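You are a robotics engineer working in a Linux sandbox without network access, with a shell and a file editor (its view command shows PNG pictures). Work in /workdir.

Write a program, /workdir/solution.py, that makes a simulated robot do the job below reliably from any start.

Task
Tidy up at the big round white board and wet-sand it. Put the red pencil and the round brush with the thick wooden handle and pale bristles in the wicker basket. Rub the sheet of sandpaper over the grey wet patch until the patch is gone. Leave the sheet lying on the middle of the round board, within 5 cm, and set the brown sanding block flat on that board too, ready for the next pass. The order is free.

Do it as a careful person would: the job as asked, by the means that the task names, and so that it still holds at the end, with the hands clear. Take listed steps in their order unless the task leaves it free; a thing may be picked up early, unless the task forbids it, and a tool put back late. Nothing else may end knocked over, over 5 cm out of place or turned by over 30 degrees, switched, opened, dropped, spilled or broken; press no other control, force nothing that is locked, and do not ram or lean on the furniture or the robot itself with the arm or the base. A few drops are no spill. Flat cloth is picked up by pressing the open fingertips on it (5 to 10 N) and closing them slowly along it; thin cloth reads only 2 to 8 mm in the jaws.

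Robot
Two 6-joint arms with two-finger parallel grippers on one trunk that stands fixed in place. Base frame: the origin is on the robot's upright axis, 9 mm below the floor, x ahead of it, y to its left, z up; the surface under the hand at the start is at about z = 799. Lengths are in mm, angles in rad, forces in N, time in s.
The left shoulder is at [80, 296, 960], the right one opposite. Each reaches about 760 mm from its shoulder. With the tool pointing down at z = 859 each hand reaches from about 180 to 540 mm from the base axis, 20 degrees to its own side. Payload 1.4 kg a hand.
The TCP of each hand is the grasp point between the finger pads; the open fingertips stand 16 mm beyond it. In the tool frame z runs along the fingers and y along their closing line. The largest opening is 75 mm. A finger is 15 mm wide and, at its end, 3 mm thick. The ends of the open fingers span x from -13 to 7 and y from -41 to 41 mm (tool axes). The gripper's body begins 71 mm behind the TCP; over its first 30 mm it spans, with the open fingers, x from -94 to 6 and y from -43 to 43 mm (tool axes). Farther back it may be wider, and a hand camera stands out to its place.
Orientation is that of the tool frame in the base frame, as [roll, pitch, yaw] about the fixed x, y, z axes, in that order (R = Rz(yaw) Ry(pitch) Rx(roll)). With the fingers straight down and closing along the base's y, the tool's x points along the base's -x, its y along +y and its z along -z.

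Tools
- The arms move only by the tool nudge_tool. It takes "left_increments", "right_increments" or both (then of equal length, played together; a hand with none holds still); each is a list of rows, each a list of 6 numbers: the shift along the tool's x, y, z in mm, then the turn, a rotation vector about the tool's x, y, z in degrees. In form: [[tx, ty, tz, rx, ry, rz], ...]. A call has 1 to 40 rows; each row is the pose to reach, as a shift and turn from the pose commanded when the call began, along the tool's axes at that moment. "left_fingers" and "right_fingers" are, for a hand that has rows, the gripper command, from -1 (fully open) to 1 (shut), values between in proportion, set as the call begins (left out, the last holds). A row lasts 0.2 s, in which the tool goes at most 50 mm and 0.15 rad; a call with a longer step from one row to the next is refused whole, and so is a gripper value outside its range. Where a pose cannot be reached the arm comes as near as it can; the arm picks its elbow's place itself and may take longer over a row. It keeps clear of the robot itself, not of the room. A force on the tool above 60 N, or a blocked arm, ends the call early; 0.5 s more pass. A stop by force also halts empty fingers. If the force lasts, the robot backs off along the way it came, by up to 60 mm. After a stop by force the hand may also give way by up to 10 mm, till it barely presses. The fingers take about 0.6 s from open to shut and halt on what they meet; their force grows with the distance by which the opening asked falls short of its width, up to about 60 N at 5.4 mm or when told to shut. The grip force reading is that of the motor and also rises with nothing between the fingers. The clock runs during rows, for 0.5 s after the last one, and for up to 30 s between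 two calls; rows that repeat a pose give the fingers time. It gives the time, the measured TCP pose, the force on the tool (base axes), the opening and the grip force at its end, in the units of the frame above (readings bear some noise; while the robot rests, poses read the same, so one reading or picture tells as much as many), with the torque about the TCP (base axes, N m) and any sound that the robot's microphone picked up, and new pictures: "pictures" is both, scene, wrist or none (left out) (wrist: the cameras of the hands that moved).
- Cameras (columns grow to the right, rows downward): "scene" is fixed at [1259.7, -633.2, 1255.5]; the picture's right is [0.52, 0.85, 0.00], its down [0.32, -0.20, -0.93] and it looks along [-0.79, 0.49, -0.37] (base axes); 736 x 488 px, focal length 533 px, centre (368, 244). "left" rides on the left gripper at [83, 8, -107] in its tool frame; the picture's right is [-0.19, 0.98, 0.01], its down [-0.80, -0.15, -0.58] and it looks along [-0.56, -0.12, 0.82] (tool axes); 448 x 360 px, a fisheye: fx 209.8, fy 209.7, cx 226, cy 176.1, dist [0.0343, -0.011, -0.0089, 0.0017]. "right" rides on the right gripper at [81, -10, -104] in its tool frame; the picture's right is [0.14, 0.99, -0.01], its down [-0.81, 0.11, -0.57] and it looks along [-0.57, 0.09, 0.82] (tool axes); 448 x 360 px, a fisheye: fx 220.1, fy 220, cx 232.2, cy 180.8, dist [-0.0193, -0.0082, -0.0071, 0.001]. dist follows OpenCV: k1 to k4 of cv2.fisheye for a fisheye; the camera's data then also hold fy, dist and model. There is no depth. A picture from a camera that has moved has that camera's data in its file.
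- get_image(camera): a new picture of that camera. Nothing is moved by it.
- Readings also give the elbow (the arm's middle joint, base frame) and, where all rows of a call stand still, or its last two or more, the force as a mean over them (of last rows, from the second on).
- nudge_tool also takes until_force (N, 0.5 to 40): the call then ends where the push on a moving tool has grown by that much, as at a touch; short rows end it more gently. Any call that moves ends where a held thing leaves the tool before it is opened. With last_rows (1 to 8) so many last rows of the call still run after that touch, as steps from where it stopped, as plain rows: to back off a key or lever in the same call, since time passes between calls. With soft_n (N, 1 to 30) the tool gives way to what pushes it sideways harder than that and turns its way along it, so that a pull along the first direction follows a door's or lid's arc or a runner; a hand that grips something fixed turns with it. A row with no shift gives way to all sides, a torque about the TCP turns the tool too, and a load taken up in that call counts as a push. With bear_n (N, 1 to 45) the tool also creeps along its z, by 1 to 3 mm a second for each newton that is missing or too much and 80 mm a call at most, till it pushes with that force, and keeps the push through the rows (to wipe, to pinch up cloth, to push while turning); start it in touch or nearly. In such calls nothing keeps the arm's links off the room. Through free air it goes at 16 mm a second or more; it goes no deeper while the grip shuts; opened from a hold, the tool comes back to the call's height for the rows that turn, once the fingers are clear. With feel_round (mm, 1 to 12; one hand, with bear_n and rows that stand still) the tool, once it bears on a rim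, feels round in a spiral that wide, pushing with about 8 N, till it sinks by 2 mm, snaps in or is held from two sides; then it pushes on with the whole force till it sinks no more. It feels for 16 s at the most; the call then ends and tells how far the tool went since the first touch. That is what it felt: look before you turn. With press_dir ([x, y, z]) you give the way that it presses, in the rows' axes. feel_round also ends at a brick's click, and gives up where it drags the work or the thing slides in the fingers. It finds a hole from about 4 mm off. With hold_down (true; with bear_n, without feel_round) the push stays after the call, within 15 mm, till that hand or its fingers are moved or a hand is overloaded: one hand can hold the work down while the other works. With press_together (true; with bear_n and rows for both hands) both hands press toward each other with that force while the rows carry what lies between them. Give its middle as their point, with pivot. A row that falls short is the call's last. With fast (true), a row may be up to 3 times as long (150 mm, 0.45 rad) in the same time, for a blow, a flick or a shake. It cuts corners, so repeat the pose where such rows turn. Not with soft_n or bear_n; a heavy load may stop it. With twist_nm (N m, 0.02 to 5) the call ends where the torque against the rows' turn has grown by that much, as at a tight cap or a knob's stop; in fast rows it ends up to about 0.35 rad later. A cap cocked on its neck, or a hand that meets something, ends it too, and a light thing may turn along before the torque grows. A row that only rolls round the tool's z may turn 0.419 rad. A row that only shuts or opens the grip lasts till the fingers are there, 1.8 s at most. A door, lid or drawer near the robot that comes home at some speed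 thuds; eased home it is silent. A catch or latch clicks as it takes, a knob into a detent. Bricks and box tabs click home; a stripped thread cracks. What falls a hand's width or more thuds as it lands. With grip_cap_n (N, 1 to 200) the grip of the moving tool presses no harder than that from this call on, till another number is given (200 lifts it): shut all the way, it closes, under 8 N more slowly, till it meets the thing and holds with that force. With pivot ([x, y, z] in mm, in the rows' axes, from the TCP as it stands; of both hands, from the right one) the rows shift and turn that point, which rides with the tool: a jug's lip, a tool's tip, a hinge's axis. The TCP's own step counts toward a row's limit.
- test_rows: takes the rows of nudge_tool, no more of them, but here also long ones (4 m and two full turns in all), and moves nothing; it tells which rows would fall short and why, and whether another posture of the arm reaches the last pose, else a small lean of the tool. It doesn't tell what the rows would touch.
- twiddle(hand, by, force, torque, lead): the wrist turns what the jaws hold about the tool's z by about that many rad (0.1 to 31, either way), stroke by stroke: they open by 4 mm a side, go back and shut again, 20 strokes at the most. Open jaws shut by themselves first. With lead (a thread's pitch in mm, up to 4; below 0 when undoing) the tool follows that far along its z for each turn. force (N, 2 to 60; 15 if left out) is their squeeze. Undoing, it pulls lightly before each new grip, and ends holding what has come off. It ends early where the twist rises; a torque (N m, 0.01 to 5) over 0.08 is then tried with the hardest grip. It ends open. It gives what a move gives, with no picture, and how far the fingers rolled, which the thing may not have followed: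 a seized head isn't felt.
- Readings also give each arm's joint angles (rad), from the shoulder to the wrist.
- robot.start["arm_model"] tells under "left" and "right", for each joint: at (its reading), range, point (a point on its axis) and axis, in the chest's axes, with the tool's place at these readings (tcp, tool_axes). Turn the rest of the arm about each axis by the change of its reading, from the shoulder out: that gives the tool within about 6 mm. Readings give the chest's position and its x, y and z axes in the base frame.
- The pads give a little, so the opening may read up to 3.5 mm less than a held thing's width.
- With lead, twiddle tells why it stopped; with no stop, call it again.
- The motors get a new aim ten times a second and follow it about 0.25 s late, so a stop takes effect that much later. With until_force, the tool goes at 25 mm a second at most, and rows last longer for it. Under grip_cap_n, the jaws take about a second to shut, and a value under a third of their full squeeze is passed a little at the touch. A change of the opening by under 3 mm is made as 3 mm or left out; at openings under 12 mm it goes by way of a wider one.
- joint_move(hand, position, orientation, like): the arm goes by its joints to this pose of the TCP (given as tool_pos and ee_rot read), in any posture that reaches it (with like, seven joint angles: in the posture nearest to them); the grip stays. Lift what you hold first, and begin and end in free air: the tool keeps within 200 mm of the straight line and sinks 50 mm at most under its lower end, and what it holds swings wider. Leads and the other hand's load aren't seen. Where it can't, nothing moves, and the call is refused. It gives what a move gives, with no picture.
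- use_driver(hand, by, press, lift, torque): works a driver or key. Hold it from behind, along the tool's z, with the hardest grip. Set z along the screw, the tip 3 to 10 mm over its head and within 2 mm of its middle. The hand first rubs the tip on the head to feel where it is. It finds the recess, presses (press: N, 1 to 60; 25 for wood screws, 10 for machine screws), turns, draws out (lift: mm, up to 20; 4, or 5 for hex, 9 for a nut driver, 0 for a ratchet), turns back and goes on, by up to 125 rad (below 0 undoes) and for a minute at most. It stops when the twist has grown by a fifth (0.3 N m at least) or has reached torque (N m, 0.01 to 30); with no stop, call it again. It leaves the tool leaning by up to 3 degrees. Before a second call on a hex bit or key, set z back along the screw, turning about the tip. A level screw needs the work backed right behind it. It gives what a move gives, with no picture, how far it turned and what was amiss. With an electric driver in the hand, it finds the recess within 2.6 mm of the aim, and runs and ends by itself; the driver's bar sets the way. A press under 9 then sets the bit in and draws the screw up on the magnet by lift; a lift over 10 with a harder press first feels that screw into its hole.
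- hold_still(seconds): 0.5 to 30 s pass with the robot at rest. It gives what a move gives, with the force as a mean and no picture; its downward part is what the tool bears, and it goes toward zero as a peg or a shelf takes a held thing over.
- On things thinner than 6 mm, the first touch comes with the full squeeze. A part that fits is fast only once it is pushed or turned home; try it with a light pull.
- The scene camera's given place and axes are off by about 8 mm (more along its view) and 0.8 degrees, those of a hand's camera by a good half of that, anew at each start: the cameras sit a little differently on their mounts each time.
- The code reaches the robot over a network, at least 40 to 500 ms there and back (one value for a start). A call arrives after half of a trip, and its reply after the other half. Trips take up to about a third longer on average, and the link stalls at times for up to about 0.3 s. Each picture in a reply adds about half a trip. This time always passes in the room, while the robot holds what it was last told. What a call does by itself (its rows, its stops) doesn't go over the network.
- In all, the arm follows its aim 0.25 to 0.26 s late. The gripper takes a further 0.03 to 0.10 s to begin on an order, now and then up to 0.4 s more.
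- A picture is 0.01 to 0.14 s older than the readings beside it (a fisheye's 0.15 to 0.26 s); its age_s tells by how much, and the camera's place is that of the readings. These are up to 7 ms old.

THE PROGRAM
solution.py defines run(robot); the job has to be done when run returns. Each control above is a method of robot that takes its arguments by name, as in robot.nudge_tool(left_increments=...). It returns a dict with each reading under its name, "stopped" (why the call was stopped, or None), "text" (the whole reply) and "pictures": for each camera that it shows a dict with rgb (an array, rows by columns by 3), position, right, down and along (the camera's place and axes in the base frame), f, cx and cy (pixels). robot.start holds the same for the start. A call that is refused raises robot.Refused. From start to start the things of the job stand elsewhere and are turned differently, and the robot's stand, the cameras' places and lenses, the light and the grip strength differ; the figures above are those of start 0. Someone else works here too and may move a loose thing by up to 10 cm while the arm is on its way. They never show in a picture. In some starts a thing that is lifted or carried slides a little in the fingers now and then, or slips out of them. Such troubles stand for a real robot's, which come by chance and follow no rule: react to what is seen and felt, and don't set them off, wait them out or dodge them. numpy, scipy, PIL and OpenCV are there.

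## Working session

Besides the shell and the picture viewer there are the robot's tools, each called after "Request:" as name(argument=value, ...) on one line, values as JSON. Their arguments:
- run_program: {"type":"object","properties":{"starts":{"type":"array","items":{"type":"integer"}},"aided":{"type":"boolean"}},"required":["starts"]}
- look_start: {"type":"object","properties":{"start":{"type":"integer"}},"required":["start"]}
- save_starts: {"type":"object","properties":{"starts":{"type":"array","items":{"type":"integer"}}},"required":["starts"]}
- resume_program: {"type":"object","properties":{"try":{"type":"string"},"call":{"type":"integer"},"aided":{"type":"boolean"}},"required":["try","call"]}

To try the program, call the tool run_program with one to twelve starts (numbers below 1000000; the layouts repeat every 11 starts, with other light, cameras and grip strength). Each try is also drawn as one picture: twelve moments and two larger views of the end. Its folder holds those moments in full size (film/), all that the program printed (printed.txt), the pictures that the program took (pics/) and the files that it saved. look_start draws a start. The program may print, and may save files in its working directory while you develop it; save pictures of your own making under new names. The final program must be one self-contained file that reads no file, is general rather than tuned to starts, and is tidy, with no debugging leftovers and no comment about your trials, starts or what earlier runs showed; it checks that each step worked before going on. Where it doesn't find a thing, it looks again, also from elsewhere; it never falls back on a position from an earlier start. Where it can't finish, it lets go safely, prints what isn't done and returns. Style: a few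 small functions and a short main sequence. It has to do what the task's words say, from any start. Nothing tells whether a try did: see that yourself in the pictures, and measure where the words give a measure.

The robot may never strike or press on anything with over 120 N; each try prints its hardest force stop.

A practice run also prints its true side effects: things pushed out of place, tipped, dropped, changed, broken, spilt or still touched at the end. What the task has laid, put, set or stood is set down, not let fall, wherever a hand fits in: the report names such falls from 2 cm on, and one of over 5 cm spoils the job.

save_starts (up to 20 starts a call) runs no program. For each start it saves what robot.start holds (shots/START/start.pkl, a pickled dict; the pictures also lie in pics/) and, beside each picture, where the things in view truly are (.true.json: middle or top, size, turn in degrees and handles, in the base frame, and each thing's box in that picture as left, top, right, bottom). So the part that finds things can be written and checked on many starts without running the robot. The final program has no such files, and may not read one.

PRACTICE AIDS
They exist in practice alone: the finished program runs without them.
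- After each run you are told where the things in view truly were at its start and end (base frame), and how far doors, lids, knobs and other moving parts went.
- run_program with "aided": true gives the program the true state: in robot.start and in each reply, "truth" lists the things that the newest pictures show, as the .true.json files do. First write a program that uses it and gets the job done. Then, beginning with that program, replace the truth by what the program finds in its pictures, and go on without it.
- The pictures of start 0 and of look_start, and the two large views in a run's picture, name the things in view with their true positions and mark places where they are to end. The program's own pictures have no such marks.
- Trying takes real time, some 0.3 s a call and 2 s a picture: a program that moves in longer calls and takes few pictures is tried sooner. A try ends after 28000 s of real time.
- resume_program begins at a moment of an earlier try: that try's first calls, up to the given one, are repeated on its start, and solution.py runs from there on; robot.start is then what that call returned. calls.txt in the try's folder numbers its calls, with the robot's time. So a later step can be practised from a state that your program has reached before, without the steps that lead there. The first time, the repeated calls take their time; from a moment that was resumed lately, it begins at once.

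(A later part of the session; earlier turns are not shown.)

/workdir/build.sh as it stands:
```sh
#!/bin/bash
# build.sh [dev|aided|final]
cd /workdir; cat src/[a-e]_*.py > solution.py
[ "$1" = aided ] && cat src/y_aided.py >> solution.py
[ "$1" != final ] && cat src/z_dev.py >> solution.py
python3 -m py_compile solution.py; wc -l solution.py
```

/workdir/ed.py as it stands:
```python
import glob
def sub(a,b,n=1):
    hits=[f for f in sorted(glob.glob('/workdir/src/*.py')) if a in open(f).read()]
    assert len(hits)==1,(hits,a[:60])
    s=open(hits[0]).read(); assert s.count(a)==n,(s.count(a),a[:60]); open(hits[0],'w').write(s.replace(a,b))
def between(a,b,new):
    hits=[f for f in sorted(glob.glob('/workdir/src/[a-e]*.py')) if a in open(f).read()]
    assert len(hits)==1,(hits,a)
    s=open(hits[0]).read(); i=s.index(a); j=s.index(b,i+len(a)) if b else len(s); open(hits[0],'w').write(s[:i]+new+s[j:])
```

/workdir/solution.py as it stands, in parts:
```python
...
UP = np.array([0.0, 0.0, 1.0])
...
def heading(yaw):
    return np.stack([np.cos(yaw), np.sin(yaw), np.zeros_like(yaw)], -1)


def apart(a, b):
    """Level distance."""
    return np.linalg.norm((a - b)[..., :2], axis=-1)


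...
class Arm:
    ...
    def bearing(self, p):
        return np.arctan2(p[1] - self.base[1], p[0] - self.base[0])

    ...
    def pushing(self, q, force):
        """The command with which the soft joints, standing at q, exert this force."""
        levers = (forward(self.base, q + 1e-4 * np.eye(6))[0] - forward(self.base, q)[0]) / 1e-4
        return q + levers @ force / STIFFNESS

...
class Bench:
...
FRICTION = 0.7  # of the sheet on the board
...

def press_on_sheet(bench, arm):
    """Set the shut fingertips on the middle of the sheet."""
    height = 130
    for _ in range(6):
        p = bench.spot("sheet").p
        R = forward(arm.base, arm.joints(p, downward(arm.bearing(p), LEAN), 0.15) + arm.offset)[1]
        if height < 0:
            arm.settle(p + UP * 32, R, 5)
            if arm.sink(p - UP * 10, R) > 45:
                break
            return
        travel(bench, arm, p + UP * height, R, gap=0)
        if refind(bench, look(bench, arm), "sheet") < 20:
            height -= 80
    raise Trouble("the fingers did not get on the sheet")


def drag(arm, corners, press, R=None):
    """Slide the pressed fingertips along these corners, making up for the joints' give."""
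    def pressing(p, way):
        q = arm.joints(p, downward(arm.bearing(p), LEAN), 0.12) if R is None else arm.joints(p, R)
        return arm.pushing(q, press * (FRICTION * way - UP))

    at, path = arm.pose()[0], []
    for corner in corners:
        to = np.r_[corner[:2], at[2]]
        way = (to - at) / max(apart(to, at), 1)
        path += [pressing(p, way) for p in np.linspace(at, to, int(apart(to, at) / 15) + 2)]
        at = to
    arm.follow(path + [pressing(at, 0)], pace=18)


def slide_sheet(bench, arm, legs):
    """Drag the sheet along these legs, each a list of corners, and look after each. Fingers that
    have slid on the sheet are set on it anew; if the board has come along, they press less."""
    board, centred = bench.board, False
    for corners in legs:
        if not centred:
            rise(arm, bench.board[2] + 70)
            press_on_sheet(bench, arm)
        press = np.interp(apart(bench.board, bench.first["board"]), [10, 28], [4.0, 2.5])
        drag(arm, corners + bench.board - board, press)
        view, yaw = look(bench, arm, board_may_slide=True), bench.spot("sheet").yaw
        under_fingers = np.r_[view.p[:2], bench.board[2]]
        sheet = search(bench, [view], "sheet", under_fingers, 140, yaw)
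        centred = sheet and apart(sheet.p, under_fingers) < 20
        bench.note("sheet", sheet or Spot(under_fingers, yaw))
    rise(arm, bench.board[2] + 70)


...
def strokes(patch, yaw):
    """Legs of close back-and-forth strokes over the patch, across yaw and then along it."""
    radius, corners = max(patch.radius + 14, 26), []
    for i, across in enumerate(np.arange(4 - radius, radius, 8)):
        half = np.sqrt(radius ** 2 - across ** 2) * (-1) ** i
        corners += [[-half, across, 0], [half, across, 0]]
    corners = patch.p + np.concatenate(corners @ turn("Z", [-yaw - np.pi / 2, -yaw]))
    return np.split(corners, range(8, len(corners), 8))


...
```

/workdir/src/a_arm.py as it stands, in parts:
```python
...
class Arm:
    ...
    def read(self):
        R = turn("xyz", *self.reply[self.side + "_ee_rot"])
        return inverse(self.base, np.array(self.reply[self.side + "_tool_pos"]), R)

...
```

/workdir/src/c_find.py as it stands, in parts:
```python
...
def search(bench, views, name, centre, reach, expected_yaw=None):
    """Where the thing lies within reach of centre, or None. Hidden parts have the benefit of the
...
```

```bash
cd /workdir && cat > t43.py <<'E'
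import glob,re,sys,numpy as np
seen=set()
for d in sorted(glob.glob('runs/0[12][0-9]*'))[::-1]:
    s=d.split('start')[1]
    if s in seen: continue
    try: L=open(d+'/out.txt').read().split('\n')
    except: continue
    E=[np.array(re.search(r' e \[(.*?)\]',l).group(1).split(),float) for l in L if re.match(r'\s+r .*sweep/snap t',l)][:5]
    if len(E)==5:
        seen.add(s); print(d[5:], 'out z %.1f  in z %.1f  diff %.1f'%(E[3][2],E[4][2],E[3][2]-E[4][2]), ' lag out %.1f'%np.hypot(*E[3][:2]))
E
python3 t43.py; grep '^@' runs/01[4-7]*/out.txt | cut -c1-200
```

```text
027_start132 out z -0.4  in z -1.0  diff 0.6  lag out 1.4
027_start127 out z 1.5  in z -2.5  diff 4.0  lag out 0.6
027_start126 out z 1.5  in z -0.8  diff 2.3  lag out 3.1
027_start123 out z 0.9  in z -2.0  diff 2.9  lag out 4.4
027_start121 out z 2.5  in z -5.0  diff 7.5  lag out 3.4
027_start120 out z 0.3  in z -0.7  diff 1.0  lag out 5.1
027_start117 out z 1.1  in z -1.1  diff 2.2  lag out 3.1
022_start122 out z 2.5  in z 0.4  diff 2.1  lag out 4.3
022_start119 out z -1.0  in z -0.5  diff -0.5  lag out 3.2
022_start114 out z 1.2  in z -1.0  diff 2.2  lag out 3.7
021_start118 out z -1.0  in z -2.4  diff 1.4  lag out 2.1
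021_start116 out z 0.9  in z -1.3  diff 2.2  lag out 2.7
021_start115 out z -1.3  in z -1.6  diff 0.3  lag out 4.7
021_start113 out z 2.0  in z -1.9  diff 3.9  lag out 2.1
021_start111 out z 1.4  in z -1.8  diff 3.2  lag out 2.1
020_start112 out z 0.7  in z -2.3  diff 3.0  lag out 4.8
020_start110 out z 1.5  in z -2.1  diff 3.6  lag out 2.6
020_start109 out z -1.4  in z -1.6  diff 0.2  lag out 4.8
020_start108 out z 0.5  in z -0.7  diff 1.2  lag out 4.0
020_start107 out z -0.5  in z 0.1  diff -0.6  lag out 4.8
020_start105 out z 1.9  in z -1.1  diff 3.0  lag out 3.7
020_start104 out z 2.4  in z 0.4  diff 2.0  lag out 4.0
020_start103 out z 3.1  in z -0.3  diff 3.4  lag out 3.1
020_start101 out z 0.6  in z -0.2  diff 0.8  lag out 1.4
019_start106 out z -5.1  in z -6.1  diff 1.0  lag out 2.5
018_start22 out z 2.3  in z -1.0  diff 3.3  lag out 2.4
018_start102 out z 1.2  in z -2.8  diff 4.0  lag out 4.0
018_start100 out z 1.8  in z -1.9  diff 3.7  lag out 3.1
017_start31 out z 1.1  in z -0.7  diff 1.8  lag out 3.3
017_start24 out z 1.3  in z -0.3  diff 1.6  lag out 3.2
011_start30 out z 0.6  in z -1.3  diff 1.9  lag out 1.3
011_start29 out z 1.8  in z -0.8  diff 2.6  lag out 1.9
011_start28 out z 1.1  in z -1.1  diff 2.2  lag out 4.8
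011_start27 out z 0.5  in z -0.5  diff 1.0  lag out 5.2
011_start26 out z 1.1  in z -2.7  diff 3.8  lag out 3.4
011_start25 out z 1.1  in z -1.7  diff 2.8  lag out 3.8
010_start7 out z 2.5  in z -1.5  diff 4.0  lag out 3.3
010_start10 out z -0.9  in z -1.0  diff 0.1  lag out 4.1
010_start1 out z 1.1  in z -1.3  diff 2.4  lag out 4.3
runs/014_start22/out.txt:@ 5.5 0 down tip [ 423.8 -342.5  843.2] lean [ 0.7 -0.5] sheet-tip [2.2 1.5] sheet z 825.0 board [ 535. -298.] e [ 3.6 -0.7 14.9]
runs/014_start22/out.txt:@   out tip [ 587.  -315.4  844.5] lean [14.1 -0.3] sheet-tip [ 7.  -1.6] sheet z 825.0 board [ 535. -298.] e [10.8 -3.9 24.6]
runs/014_start22/out.txt:@   in  tip [ 482.5 -313.1  843.6] lean [0.4 0. ] sheet-tip [2.5 0.1] sheet z 825.0 board [ 535. -298.] e [ 6.5 -1.4 14.1]
runs/014_start22/out.txt:@   out tip [ 580.8 -314.4  844.1] lean [13.1 -0.4] sheet-tip [ 6.2 -1.6] sheet z 825.0 board [ 535. -298.] e [ 4.6 -2.9 23.7]
runs/014_start22/out.txt:@   in  tip [ 482.9 -312.   843.6] lean [0.4 0. ] sheet-tip [ 3.1 -1. ] sheet z 825.0 board [ 535. -298.] e [ 6.9 -0.3 14.5]
runs/014_start22/out.txt:@ 4.0 0 down tip [ 480.8 -312.6  841.5] lean [0.5 0.2] sheet-tip [ 3.2 -0.4] sheet z 825.0 board [ 535. -298.] e [ 0.7  3.3 18.1]
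runs/014_start22/out.txt:@   out tip [ 583.  -313.   842.6] lean [13.6 -0.1] sheet-tip [ 8. -3.] sheet z 825.0 board [ 535. -298.] e [ 3.2 -1.4 18. ]
runs/014_start22/out.txt:@   in  tip [ 483.1 -312.   841.9] lean [0.6 0.1] sheet-tip [ 3.9 -1. ] sheet z 825.0 board [ 535. -298.] e [ 6.2 -0.3 10.2]
runs/014_start22/out.txt:@   out tip [ 582.1 -312.1  842.8] lean [13.7 -0.3] sheet-tip [ 7.9 -3.9] sheet z 825.0 board [ 535. -298.] e [ 2.2 -0.5 17.8]
runs/014_start22/out.txt:@   in  tip [ 482.9 -311.2  841.9] lean [0.5 0. ] sheet-tip [ 4.1 -0.8] sheet z 825.0 board [ 535. -298.] e [ 6.   0.5 10. ]
runs/014_start22/out.txt:@ 3.0 0 down tip [ 481.9 -313.5  841.7] lean [0.7 0. ] sheet-tip [3.1 1.5] sheet z 825.0 board [ 535. -298.] e [ 3.1  1.6 18.3]
runs/014_start22/out.txt:@   out tip [ 584.8 -313.2  842.9] lean [13.6 -0.3] sheet-tip [ 7.2 -1.8] sheet z 825.0 board [ 535. -298.] e [ 2.8 -1.7 13.9]
runs/014_start22/out.txt:@   in  tip [ 482.4 -311.8  842.5] lean [ 0.7 -0.1] sheet-tip [ 3.6 -0.2] sheet z 825.0 board [ 535. -298.] e [ 5.  -0.   7.8]
runs/014_start22/out.txt:@   out tip [ 584.3 -312.8  843.2] lean [13.7 -0.3] sheet-tip [ 6.7 -2.2] sheet z 825.0 board [ 535. -298.] e [ 2.2 -1.2 13.4]
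runs/014_start22/out.txt:@   in  tip [ 484.4 -312.2  842.3] lean [ 0.8 -0.1] sheet-tip [3.6 0.2] sheet z 825.0 board [ 535. -298.] e [ 7.  -0.5  7.3]
runs/014_start22/out.txt:@ 5.5 25 down tip [ 482.2 -312.   841.8] lean [ 0.7 -0.1] sheet-tip [ 1.8 -0. ] sheet z 825.0 board [ 535. -298.] e [ 2.7  0.8 18.4]
runs/014_start22/out.txt:@   out tip [ 580.3 -311.9  842.6] lean [13.  -0.3] sheet-tip [ 5.7 -3.1] sheet z 825.0 board [ 535. -298.] e [ 4.  -0.4 23.9]
runs/014_start22/out.txt:@   in  tip [ 483.1 -312.   841.7] lean [0.7 0. ] sheet-tip [ 1.9 -0. ] sheet z 825.0 board [ 535. -298.] e [ 7.  -0.3 14. ]
runs/014_start22/out.txt:@   out tip [ 580.9 -312.   842.5] lean [12.7 -0.2] sheet-tip [ 5.1 -3. ] sheet z 825.0 board [ 535. -298.] e [ 4.6 -0.5 23.9]
runs/014_start22/out.txt:@   in  tip [ 482.2 -311.1  841.8] lean [0.8 0. ] sheet-tip [ 1.8 -0.9] sheet z 825.0 board [ 535. -298.] e [ 6.1  0.6 14.2]
runs/014_start22/out.txt:@ 7.5 0 down tip [ 480.6 -312.3  842.4] lean [0.7 0. ] sheet-tip [2.4 0.3] sheet z 825.0 board [ 535. -298.] e [ 3.1  1.7 14.1]
runs/014_start22/out.txt:@   out tip [ 580.1 -312.   842.1] lean [12.8 -0.4] sheet-tip [ 6.9 -2. ] sheet z 825.0 board [ 535. -298.] e [ 8.6 -0.6 31. ]
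runs/014_start22/out.txt:@   in  tip [ 479.5 -311.3  842. ] lean [ 0.2 -0.1] sheet-tip [ 2.5 -0.7] sheet z 825.0 board [ 535. -298.] e [ 4.6  0.4 20.1]
runs/014_start22/out.txt:@   out tip [ 582.5 -313.4  842.2] lean [13.6 -0.4] sheet-tip [ 7.5 -0.6] sheet z 825.0 board [ 535. -298.] e [11.  -2.1 31.6]
runs/014_start22/out.txt:@   in  tip [ 479.1 -311.1  841.7] lean [ 0.2 -0. ] sheet-tip [ 2.9 -0.9] sheet z 825.0 board [ 535. -298.] e [ 4.2  0.6 19.8]
runs/014_start22/out.txt:@ 7.5 25 down tip [ 480.3 -311.2  841.5] lean [ 0.7 -0.1] sheet-tip [-0.3 -0.8] sheet z 825.0 board [ 535. -298.] e [ 3.3  0.7 18.1]
runs/014_start22/out.txt:@   out tip [ 583.1 -312.5  841.4] lean [13.5 -0.4] sheet-tip [ 3.9 -2.5] sheet z 825.0 board [ 535. -298.] e [11.7 -1.1 31.3]
runs/014_start22/out.txt:@   in  tip [ 481.1 -311.7  841. ] lean [ 0.3 -0. ] sheet-tip [-0.1 -0.3] sheet z 825.0 board [ 535. -298.] e [ 6.2 -0.  19.9]
runs/014_start22/out.txt:@   out tip [ 584.6 -312.   841.5] lean [13.8 -0.3] sheet-tip [ 3.4 -2. ] sheet z 825.0 board [ 535. -298.] e [13.2 -0.6 31.9]
runs/014_start22/out.txt:@   in  tip [ 479.4 -310.8  840.9] lean [ 0.1 -0. ] sheet-tip [-0.4 -1.2] sheet z 825.0 board [ 535. -298.] e [ 4.5  0.9 19.8]
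runs/014_start22/out.txt:@ 2.0 0 down tip [ 474.3 -312.1  841.6] lean [0.7 0. ] sheet-tip [3.7 0.1] sheet z 825.0 board [ 535. -298.] e [ 2.4  1.6 18.2]
runs/014_start22/out.txt:@   out tip [ 586.3 -312.3  843.4] lean [14.  -0.2] sheet-tip [ 7.7 -2.7] sheet z 825.0 board [ 535. -298.] e [ 2.  -0.6 10.3]
runs/014_start22/out.txt:@   in  tip [ 483.9 -311.2  842.8] lean [0.7 0. ] sheet-tip [ 5.1 -0.8] sheet z 825.0 board [ 535. -298.] e [6.1 0.5 4.9]
runs/014_start22/out.txt:@   out tip [ 585.1 -312.6  843.5] lean [13.8 -0.2] sheet-tip [ 8.9 -3.4] sheet z 825.0 board [ 535. -298.] e [ 0.7 -0.9  9.2]
runs/014_start22/out.txt:@   in  tip [ 482.6 -311.5  842.5] lean [0.8 0. ] sheet-tip [16.4 -2.5] sheet z 825.0 board [ 535. -298.] e [4.8 0.2 4.6]
runs/014_start31/out.txt:@ 5.5 0 down tip [ 463.7 -290.   838. ] lean [ 0.8 -0.1] sheet-tip [-5.7  0. ] sheet z 819.0 board [ 566. -245.] e [ 2.6  0.4 14.4]
runs/014_start31/out.txt:@   out tip [ 624.7 -261.9  838.6] lean [22.5  1.4] sheet-tip [ 1.3 -2.1] sheet z 819.0 board [ 566. -245.] e [13.1 -1.8 28.6]
runs/014_start31/out.txt:@   in  tip [ 524.2 -259.9  838.5] lean [0.8 0.1] sheet-tip [-5.2 -2.1] sheet z 819.0 board [ 566. -245.] e [ 6.4 -0.9 17.1]
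runs/014_start31/out.txt:@   out tip [ 625.  -257.   838.7] lean [22.2  1.7] sheet-tip [1. 1.] sheet z 819.0 board [ 566. -245.] e [13.5  3.1 28.2]
runs/014_start31/out.txt:@   in  tip [ 525.1 -259.8  838.4] lean [1.4 0.1] sheet-tip [-4.1 -2.2] sheet z 819.0 board [ 566. -245.] e [ 7.3 -0.8 17. ]
runs/014_start31/out.txt:@ 4.0 0 down tip [ 520.4 -261.5  836.9] lean [0.8 0.2] sheet-tip [-4.4 -1.5] sheet z 819.0 board [ 566. -245.] e [ 0.9  2.8 18.4]
runs/014_start31/out.txt:@   out tip [ 626.5 -257.   838.2] lean [22.9  1.8] sheet-tip [-4.5 -1. ] sheet z 819.0 board [ 566. -245.] e [ 9.9  2.7 21.7]
runs/014_start31/out.txt:@   in  tip [ 526.6 -260.1  837.3] lean [ 1.5 -0. ] sheet-tip [-9.6 -3.9] sheet z 819.0 board [ 566. -245.] e [ 8.3 -1.2 11.6]
runs/014_start31/out.txt:@   out tip [ 627.3 -257.7  837.9] lean [22.9  1.6] sheet-tip [-10.3  -1.3] sheet z 819.0 board [ 566. -245.] e [10.7  2.  21. ]
runs/014_start31/out.txt:@   in  tip [ 525.3 -260.8  837.4] lean [ 1.3 -0. ] sheet-tip [-16.3  -4.2] sheet z 819.0 board [ 566. -245.] e [ 6.9 -1.9 12. ]
runs/014_start31/out.txt:@ 3.0 0 down tip [ 511.6 -263.4  837.3] lean [0.8 0.1] sheet-tip [-3.6 -1.6] sheet z 819.0 board [ 566. -245.] e [ 1.1  2.5 18.7]
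runs/014_start31/out.txt:@   out tip [ 626.3 -257.4  838.3] lean [22.6  1.8] sheet-tip [ 2.7 -0.6] sheet z 819.0 board [ 566. -245.] e [ 6.5  2.1 16.5]
runs/014_start31/out.txt:@   in  tip [ 524.3 -260.   837.6] lean [1.1 0.3] sheet-tip [-2.3 -4. ] sheet z 819.0 board [ 566. -245.] e [ 5.7 -1.1  8.7]
runs/014_start31/out.txt:@   out tip [ 624.9 -256.6  838.5] lean [22.3  1.9] sheet-tip [ 2.1 -1.4] sheet z 819.0 board [ 566. -245.] e [ 5.1  2.9 16.3]
runs/014_start31/out.txt:@   in  tip [ 522.9 -259.8  837.7] lean [0.7 0.1] sheet-tip [-2.9 -4.2] sheet z 819.0 board [ 566. -245.] e [ 4.3 -0.9  8.6]
runs/014_start31/out.txt:@ 5.5 25 down tip [ 526.1 -264.4  837.4] lean [1.  0.2] sheet-tip [-6.1  0.4] sheet z 819.0 board [ 566. -245.] e [ 1.9  2.  13.9]
runs/014_start31/out.txt:@   out tip [ 627.  -257.5  838. ] lean [22.9  1.8] sheet-tip [0.  1.5] sheet z 819.0 board [ 566. -245.] e [15.3  2.6 28.4]
runs/014_start31/out.txt:@   in  tip [ 524.3 -260.   837.1] lean [0.8 0.3] sheet-tip [-6.3 -2. ] sheet z 819.0 board [ 566. -245.] e [ 6.5 -1.  16.3]
runs/014_start31/out.txt:@   out tip [ 629.2 -256.9  837.6] lean [23.   1.9] sheet-tip [0.8 0.9] sheet z 819.0 board [ 566. -245.] e [17.6  3.2 28.3]
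runs/014_start31/out.txt:@   in  tip [ 527.4 -259.3  837.2] lean [1.7 0.3] sheet-tip [-5.4 -1.7] sheet z 819.0 board [ 566. -245.] e [ 9.5 -0.3 16.8]
runs/014_start31/out.txt:@ 7.5 0 down tip [ 525.5 -261.   837.3] lean [0.7 0.1] sheet-tip [-4.5 -0. ] sheet z 819.0 board [ 566. -245.] e [ 0.4  3.9 13.8]
runs/014_start31/out.txt:@   out tip [ 628.2 -257.1  837.5] lean [23.   1.8] sheet-tip [2.8 0.1] sheet z 819.0 board [ 566. -245.] e [23.4  3.5 37.7]
runs/014_start31/out.txt:@   in  tip [ 523.8 -259.9  837. ] lean [0.8 0.1] sheet-tip [-3.8 -3.1] sheet z 819.0 board [ 566. -245.] e [ 6.6 -0.9 23. ]
runs/014_start31/out.txt:@   out tip [ 627.4 -256.2  837.5] lean [22.8  1.7] sheet-tip [2.6 0.2] sheet z 819.0 board [ 566. -245.] e [22.6  4.4 38. ]
runs/014_start31/out.txt:@   in  tip [ 522.7 -260.2  837.1] lean [0.6 0.2] sheet-tip [-4.7 -3.8] sheet z 819.0 board [ 566. -245.] e [ 5.5 -1.2 23.2]
runs/014_start31/out.txt:@ 7.5 25 down tip [ 524.  -264.7  837.1] lean [0.9 0.1] sheet-tip [-6.   0.7] sheet z 819.0 board [ 566. -245.] e [ 2.   1.4 13.6]
runs/014_start31/out.txt:@   out tip [ 628.  -257.2  837. ] lean [22.7  2. ] sheet-tip [1.  2.2] sheet z 819.0 board [ 566. -245.] e [23.3  3.4 37.5]
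runs/014_start31/out.txt:@   in  tip [ 524.6 -259.4  836.7] lean [1.  0.3] sheet-tip [-5.6 -1.6] sheet z 819.0 board [ 566. -245.] e [ 7.5 -0.5 23.2]
runs/014_start31/out.txt:@   out tip [ 627.6 -256.8  837. ] lean [22.8  1.9] sheet-tip [1.4 1.8] sheet z 819.0 board [ 566. -245.] e [22.8  3.8 37.9]
runs/014_start31/out.txt:@   in  tip [ 524.1 -259.5  836.7] lean [1.1 0.5] sheet-tip [-5.1 -1.5] sheet z 819.0 board [ 566. -245.] e [ 6.9 -0.6 23.2]
runs/014_start31/out.txt:@ 2.0 0 down tip [ 523.2 -261.3  837. ] lean [0.8 0.2] sheet-tip [-5.2  0.3] sheet z 819.0 board [ 566. -245.] e [ 1.9  2.9 18.4]
runs/014_start31/out.txt:@   out tip [ 628.8 -257.6  838.6] lean [23.2  1.7] sheet-tip [-18.8   1.6] sheet z 819.0 board [ 566. -245.] e [ 5.7  1.7 12. ]
runs/014_start31/out.txt:@   in  tip [ 523.7 -260.4  837.7] lean [0.6 0.1] sheet-tip [-12.7  -1.6] sheet z 819.0 board [ 566. -245.] e [ 4.9 -1.4  5.3]
runs/014_start31/out.txt:@   out tip [ 625.9 -257.   838.4] lean [22.5  1.9] sheet-tip [-13.9   2. ] sheet z 819.0 board [ 566. -245.] e [ 2.9  2.3 11.1]
runs/014_start31/out.txt:@   in  tip [ 524.6 -260.4  837.6] lean [0.9 0.1] sheet-tip [-19.6  -1.6] sheet z 819.0 board [ 566. -245.] e [ 5.7 -1.4  5.4]
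runs/015_start22/out.txt:@ down tip [ 424.2 -341.7  842.4] sheet-tip [1.8 0.7] z [824.0, 824.0, 824.0, 824.0] board [ 535. -298.  811.] 95.0 0 e [ 3.9 -1.9 14.8]
runs/015_start22/out.txt:@ patch tip [ 444.  -200.4  842.9] sheet-tip [ 3.  -2.6] z [824.0, 824.0, 824.0, 824.0] board [ 535. -298.  811.] 95.0 0 e [ 0.9 -7.2 14.2]
runs/015_start22/out.txt:@ stroke tip [ 472.5 -179.2  843.2] sheet-tip [ 3.5 -3.8] z [824.0, 824.0, 824.0, 824.0] board [ 535. -298.  811.] 95.0 0 e [  0.5 -11.7  16.2]
runs/015_start22/out.txt:@ stroke tip [ 477.7 -205.2  842.9] sheet-tip [2.3 2.2] z [824.0, 824.0, 824.0, 824.0] board [ 535. -298.  811.] 95.0 0 e [ 1.4  7.8 15.3]
runs/015_start22/out.txt:@ stroke tip [ 460.7 -160.5  843.2] sheet-tip [ 4.3 -3.5] z [824.0, 824.0, 824.0, 824.0] board [ 535. -297.  811.] 95.0 0 e [ 8.6 -4.7 15.4]
runs/015_start22/out.txt:@ stroke tip [ 468.8 -214.5  843. ] sheet-tip [2.2 2.5] z [824.0, 824.0, 824.0, 824.0] board [ 534. -297.  811.] 95.0 0 e [ 5.5 11.6 14.5]
runs/015_start22/out.txt:@ stroke tip [ 444.9 -162.7  843.2] sheet-tip [ 4.1 -4.3] z [824.0, 824.0, 824.0, 824.0] board [ 533. -297.  811.] 95.0 0 e [ 9.4 -7.1 14.3]
runs/015_start22/out.txt:@ stroke tip [ 452.1 -216.7  842.9] sheet-tip [1.9 1.7] z [824.0, 824.0, 824.0, 824.0] board [ 533. -302.  811.] 96.0 0 e [ 3.8 14.7 13.5]
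runs/015_start22/out.txt:@ stroke tip [ 430.3 -166.1  843.5] sheet-tip [ 4.7 -3.9] z [824.0, 824.0, 824.0, 824.0] board [ 533. -302.  811.] 96.0 0 e [ 9.6 -4.1 13.9]
runs/015_start22/out.txt:@ stroke tip [ 434.4 -223.1  842.9] sheet-tip [3.6 1.1] z [824.0, 824.0, 824.0, 824.0] board [ 533. -306.  811.] 97.0 0 e [ 3.1  6.8 12.1]
runs/015_start22/out.txt:@ stroke tip [ 416.4 -184.   843.1] sheet-tip [ 5.6 -5. ] z [824.0, 824.0, 824.0, 824.0] board [ 532. -306.  811.] 97.0 0 e [ 8.  -7.1 12.4]
runs/015_start22/out.txt:@ stroke tip [ 418.4 -202.1  843.1] sheet-tip [4.6 1.1] z [824.0, 824.0, 824.0, 824.0] board [ 532. -307.  811.] 97.0 0 e [ 8.3 10.8 12. ]
runs/015_start22/out.txt:@ stroke tip [ 463.  -218.8  843.3] sheet-tip [ 3.  -0.2] z [824.0, 824.0, 824.0, 824.0] board [ 532. -307.  811.] 97.0 0 e [-6.   3.1 15. ]
runs/015_start22/out.txt:@ stroke tip [ 426.  -225.9  843.1] sheet-tip [ 5.  -1.1] z [824.0, 824.0, 824.0, 824.0] board [ 506. -310.  811.] 101.0 0 e [ 2.5  0.4 12.1]
runs/015_start22/out.txt:@ stroke tip [ 474.  -208.3  843.3] sheet-tip [ 5.  -3.7] z [824.0, 824.0, 824.0, 824.0] board [ 506. -310.  811.] 101.0 0 e [-6.9 -6.3 15.9]
runs/015_start22/out.txt:@ stroke tip [ 417.7 -214.5  843.1] sheet-tip [36.3  1.5] z [824.0, 824.0, 824.0, 824.0] board [ 496. -311.  811.] 103.0 0 e [ 7.3 -1.1 11.6]
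runs/015_start22/out.txt:@ stroke tip [ 474.6 -190.9  843.4] sheet-tip [35.4 -0.1] z [824.0, 824.0, 824.0, 824.0] board [ 496. -311.  811.] 103.0 0 e [-6.5 -5.5 16.3]
runs/015_start22/out.txt:@ stroke tip [ 409.9 -201.7  842.9] sheet-tip [40.1  2.7] z [824.0, 824.0, 824.0, 824.0] board [ 458. -319.  811.] 109.0 0 e [ 4.8 -3.4 11.2]
runs/015_start22/out.txt:@ stroke tip [ 470.5 -177.6  843.3] sheet-tip [39.5  2.6] z [824.0, 824.0, 824.0, 824.0] board [ 458. -319.  811.] 109.0 0 e [-4.1 -6.9 16.2]
runs/015_start22/out.txt:@ stroke tip [ 409.2 -183.8  843.3] sheet-tip [39.8  5.8] z [824.0, 824.0, 824.0, 824.0] board [ 420. -326.  811.] 116.0 0 e [ 2.6 -2.4 12. ]
runs/015_start22/out.txt:@ stroke tip [ 457.  -163.   843.4] sheet-tip [40.  6.] z [824.0, 820.0, 824.0, 824.0] board [ 420. -326.  811.] 116.0 0 e [-2.6 -4.6 15.4]
runs/015_start22/out.txt:@ stroke tip [ 426.5 -163.9  843.4] sheet-tip [39.5  7.9] z [824.0, 821.0, 824.0, 824.0] board [ 404. -328.  811.] 119.0 0 e [ 2.9 -3.7 13.2]
runs/015_start22/out.txt:@ middle tip [ 523.6 -289.9  842.9] sheet-tip [25.4 32.9] z [824.0, 824.0, 824.0, 824.0] board [ 404. -328.  811.] 119.0 0 e [-2.4  7.  17.5]
runs/015_start22/out.txt:@ out tip [ 576.1 -309.4  843.4] sheet-tip [25.9 33.4] z [823.0, 824.0, 824.0, 824.0] board [ 443. -332.  811.] 115.0 0 e [-0.1  2.1 23.6]
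runs/015_start22/out.txt:@ in tip [ 536.6 -298.1  843.5] sheet-tip [38.4 17.1] z [824.0, 824.0, 824.0, 824.0] board [ 442. -332.  811.] 115.0 0 e [10.7 -1.3 18.4]
runs/016_start22/out.txt:@ P5.5 gap40 lean  0 pace18  5/0   2/1   2/0   2/10  1/0  21/8   3/0   2/0   2/0  [ 516. -299.]
runs/016_start22/out.txt:@ P3.5 gap 0 lean  0 pace18  1/0   2/3   2/0   2/1   2/0   2/1   5/0   5/0   4/0  [ 511. -300.]
runs/016_start22/out.txt:@ P5.5 gap 0 lean  0 pace18  2/0  16/6   1/0   2/10  2/0   2/11 10/0   6/0   6/0  [ 484. -305.]
runs/016_start22/out.txt:@ P3.5 gap40 lean  0 pace18  2/0   2/3   4/0   3/0   3/0   3/0   5/0   5/0  11/0  [ 481. -305.]
runs/016_start22/out.txt:@ P5.5 gap 0 lean  0 pace 6  2/0   3/7   3/0   2/9   2/0   1/10  4/0   4/0   4/1  [ 455. -310.]
runs/016_start22/out.txt:@ P5.5 gap 0 lean 15 pace18  1/0   1/0   2/6   2/0   3/21  3/0   6/2   7/0   7/4  [ 478. -297.]
runs/016_start22/out.txt:@ P5.5 gap70 lean  0 pace18  0/0   3/7   7/8  16/8   3/9   5/9   3/0   6/0   5/0  [ 466. -286.]
runs/016_start22/out.txt:@ P5.5 gap 0 lean-10 pace18  1/0  19/8   2/0   4/8   3/0   2/10  7/0   8/0   8/0  [ 440. -292.]
runs/016_start22/out.txt:@ P5.5 gap 0 lean  0 pace18  1/0   2/9   4/0   3/11  3/0   3/9   5/0   4/0   4/0  [ 411. -298.]
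runs/016_start24/out.txt:@ P5.5 gap40 lean  0 pace18  3/0   2/0   3/0   3/0   3/0   4/0   6/0   6/0   5/0  [ 543. -313.]
runs/016_start24/out.txt:@ P3.5 gap 0 lean  0 pace18  0/0  10/0   4/0   3/0   3/0   2/0   7/0   5/0   4/0  [ 543. -313.]
runs/016_start24/out.txt:@ P5.5 gap 0 lean  0 pace18  1/0   4/0   4/0  23/0   3/0   4/0  12/0   5/0   3/0  [ 543. -313.]
runs/016_start24/out.txt:@ P3.5 gap40 lean  0 pace18  2/0   3/0   4/0   3/0   3/0   3/0   5/0   5/0   6/0  [ 543. -313.]
runs/016_start24/out.txt:@ P5.5 gap 0 lean  0 pace 6  2/0  30/0   2/0  29/0   4/0  32/0  36/0  43/0  44/0  [ 543. -313.]
runs/016_start24/out.txt:@ P5.5 gap 0 lean 15 pace18  4/0   2/0   4/0   2/0   2/0   2/0   5/0   6/0   6/0  [ 543. -313.]
runs/016_start24/out.txt:@ P5.5 gap70 lean  0 pace18  0/0   4/0   5/0   3/0   2/0   3/0   6/0   6/0   5/0  [ 543. -313.]
runs/016_start24/out.txt:@ P5.5 gap 0 lean-10 pace18  2/0  21/0   1/0  12/0   3/0  21/0  20/0  22/0  20/0  [ 543. -313.]
runs/016_start24/out.txt:@ P5.5 gap 0 lean  0 pace18  3/0   1/0   5/0  24/1   2/0   7/0  13/0   5/0   4/0  [ 542. -313.]
runs/016_start31/out.txt:@ P5.5 gap40 lean  0 pace18  5/0  20/0   0/0  22/1   2/0  28/1  38/1  17/0  36/1  [ 565. -246.]
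runs/016_start31/out.txt:@ P3.5 gap 0 lean  0 pace18  2/0   2/0   4/0   2/0   2/0  10/0   7/0   6/0   5/0  [ 565. -246.]
runs/016_start31/out.txt:@ P5.5 gap 0 lean  0 pace18  0/0   2/0   2/0   2/0   3/0   1/0   6/0   6/0   5/0  [ 565. -246.]
runs/016_start31/out.txt:@ P3.5 gap40 lean  0 pace18  1/0  15/0  10/0   4/0  10/0   8/0  10/0  15/0   6/0  [ 565. -246.]
runs/016_start31/out.txt:@ P5.5 gap 0 lean  0 pace 6  1/0  20/1   2/0   1/0   1/0   0/0  14/0   9/0  11/0  [ 564. -246.]
runs/016_start31/out.txt:@ P5.5 gap 0 lean 15 pace18  3/0   2/0   4/0   1/0   2/0   1/0   5/0   6/0   5/0  [ 564. -246.]
runs/016_start31/out.txt:@ P5.5 gap70 lean  0 pace18  1/0   3/0   5/0   4/0   5/0   6/0   5/0  10/0   6/0  [ 564. -246.]
runs/016_start31/out.txt:@ P5.5 gap 0 lean-10 pace18  0/0   2/0   4/0   2/0   3/0   3/0   4/0   4/0   4/0  [ 564. -246.]
runs/016_start31/out.txt:@ P5.5 gap 0 lean  0 pace18  0/0  18/0   2/0   2/0   1/0   1/0  11/0   9/0  11/0  [ 564. -246.]
runs/017_start22/out.txt:@ P3.5 gap 0 lean 12 mu0.45  5/0 ( 5)  8/0 (14)  0/0 (13)  3/0 (13)  1/0 (15)  0/0 (14) [ 535. -298.]
runs/017_start22/out.txt:@ P3.5 gap 0 lean 12 mu0.70  4/0 ( 7)  5/0 ( 5)  1/0 ( 4)  3/0 ( 5)  1/0 ( 2)  0/0 ( 3) [ 535. -298.]
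runs/017_start22/out.txt:@ P3.5 gap 0 lean  6 mu0.70  3/0 ( 8)  1/0 ( 8)  4/1 ( 5)  3/0 ( 6)  1/0 ( 3)  3/0 ( 2) [ 534. -298.]
runs/017_start22/out.txt:@ P3.5 gap 0 lean 20 mu0.70  2/0 ( 6)  1/0 (11)  1/0 (11)  6/0 ( 6)  6/0 ( 4)  1/0 ( 5) [ 534. -298.]
runs/017_start22/out.txt:@ P2.5 gap 0 lean 12 mu0.70  7/0 (12)  1/0 ( 8)  1/0 ( 8)  4/0 ( 3)  2/0 ( 4)  2/0 ( 5) [ 534. -298.]
runs/017_start22/out.txt:@ P4.5 gap 0 lean 12 mu0.70  3/0 ( 9)  1/0 (12)  1/4 ( 8)  3/1 ( 3)  2/0 ( 3)  3/0 ( 3) [ 536. -301.]
runs/017_start22/out.txt:@ P3.5 gap 0 lean  0 mu0.70  6/1 (10)  4/1 ( 6)  6/2 ( 4) 31/5 ( 3) 50/14( 5)  7/19( 3) [ 500. -289.]
runs/017_start22/out.txt:@ P3.5 gap70 lean 12 mu0.70  2/0 ( 8)  4/19( 8) 17/0 ( 3)  7/0 ( 3)  7/1 ( 1)  3/0 ( 6) [ 488. -273.]
runs/017_start24/out.txt:@ P3.5 gap 0 lean 12 mu0.45  4/0 ( 6)  6/0 (13)  1/0 (12)  3/0 ( 9)  2/0 ( 8)  0/0 (10) [ 543. -313.]
runs/017_start24/out.txt:@ P3.5 gap 0 lean 12 mu0.70  4/0 (10)  5/0 ( 7)  1/0 ( 9)  7/0 ( 2)  0/0 ( 2)  2/0 ( 1) [ 543. -313.]
runs/017_start24/out.txt:@ P3.5 gap 0 lean  6 mu0.70  4/0 (11)  1/0 ( 6)  2/0 ( 4)  2/0 ( 3) 43/0 ( 4)  9/0 ( 1) [ 543. -313.]
runs/017_start24/out.txt:@ P3.5 gap 0 lean 20 mu0.70  1/0 ( 9)  2/0 ( 9)  1/0 (10)  3/0 ( 2) 15/0 ( 1)  8/0 ( 1) [ 543. -313.]
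runs/017_start24/out.txt:@ P2.5 gap 0 lean 12 mu0.70 24/0 ( 1)  5/0 (10)  9/0 ( 9) 26/0 ( 2) 109/0 ( 2) 14/1 ( 9) [ 542. -313.]
runs/017_start24/out.txt:@ P4.5 gap 0 lean 12 mu0.70  3/0 ( 2)  1/0 (11)  0/0 ( 9)  4/0 ( 2)  2/0 ( 2)  1/0 ( 3) [ 542. -313.]
runs/017_start24/out.txt:@ P3.5 gap 0 lean  0 mu0.70  3/0 (11)  7/0 ( 8) 11/0 ( 6) 27/0 ( 3) 46/0 ( 9) 25/1 ( 2) [ 541. -313.]
runs/017_start24/out.txt:@ P3.5 gap70 lean 12 mu0.70  6/0 ( 7)  4/0 ( 8)  6/0 ( 6) 13/0 ( 3) 17/0 ( 2)  3/0 ( 1) [ 541. -313.]
runs/017_start31/out.txt:@ P3.5 gap 0 lean 12 mu0.45  5/0 ( 5)  7/0 (11)  1/0 (10)  2/0 ( 9)  1/0 ( 9)  2/0 ( 9) [ 566. -245.]
runs/017_start31/out.txt:@ P3.5 gap 0 lean 12 mu0.70  5/0 ( 9)  6/0 ( 9)  0/0 (11)  4/0 ( 2)  2/0 ( 1)  1/0 ( 2) [ 566. -245.]
runs/017_start31/out.txt:@ P3.5 gap 0 lean  6 mu0.70  4/0 (10)  1/0 ( 9)  5/0 ( 5)  5/0 ( 2)  0/0 ( 3)  1/0 ( 2) [ 566. -245.]
runs/017_start31/out.txt:@ P3.5 gap 0 lean 20 mu0.70  2/0 ( 9)  1/0 ( 9)  0/0 ( 9) 10/0 ( 3)  2/0 ( 3)  1/0 ( 1) [ 566. -245.]
runs/017_start31/out.txt:@ P2.5 gap 0 lean 12 mu0.70  2/0 (12)  3/0 ( 4)  2/0 (12)  5/0 ( 2)  8/0 ( 2)  8/0 ( 1) [ 566. -245.]
runs/017_start31/out.txt:@ P4.5 gap 0 lean 12 mu0.70  1/0 (10)  0/0 (11)  1/0 (10)  4/0 ( 2)  1/0 ( 1)  0/0 ( 2) [ 566. -245.]
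runs/017_start31/out.txt:@ P3.5 gap 0 lean  0 mu0.70  6/0 (12)  4/0 ( 6)  5/0 ( 5)  8/0 ( 5) 45/1 ( 3) 22/0 ( 8) [ 565. -246.]
runs/017_start31/out.txt:@ P3.5 gap70 lean 12 mu0.70  1/0 (10)  5/0 ( 5)  6/0 ( 5) 12/0 ( 1) 31/0 ( 0)  6/0 ( 1) [ 565. -246.]
```

```bash
cd /workdir && cp -r src src_v27 && cp solution.py sol_v27.py && python3 - <<'E'
from ed import *
sub('''        return arm.pushing(q, press * (FRICTION * way - UP))
''','''        outward = max(way @ heading(arm.bearing(p)), 0)  # there the joints' friction lifts the hand
        return arm.pushing(q, (press + outward) * (FRICTION * way - UP))
''')
sub('''pressing(at, 0)], pace=18)''','''pressing(at, 0 * UP)], pace=18)''')
sub('''    have slid on the sheet are set on it anew; if the board has come along, they press less."""
    board, centred = bench.board, False
''','''    have slid on the sheet are set on it anew and press more; if the board comes along, less."""
    board, centred, firm = bench.board, False, 3.5
''')
sub('''            press_on_sheet(bench, arm)
        press = np.interp(apart(bench.board, bench.first["board"]), [10, 28], [4.0, 2.5])''','''            press_on_sheet(bench, arm)
            firm = min(firm + 0.5, 5)
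        press = np.interp(apart(bench.board, bench.first["board"]), [10, 28], [firm, 2.5])''')
sub('''range(8, len(corners), 8))''','''range(4, len(corners), 4))''')
E
bash build.sh dev
```

```text
1204 solution.py
```

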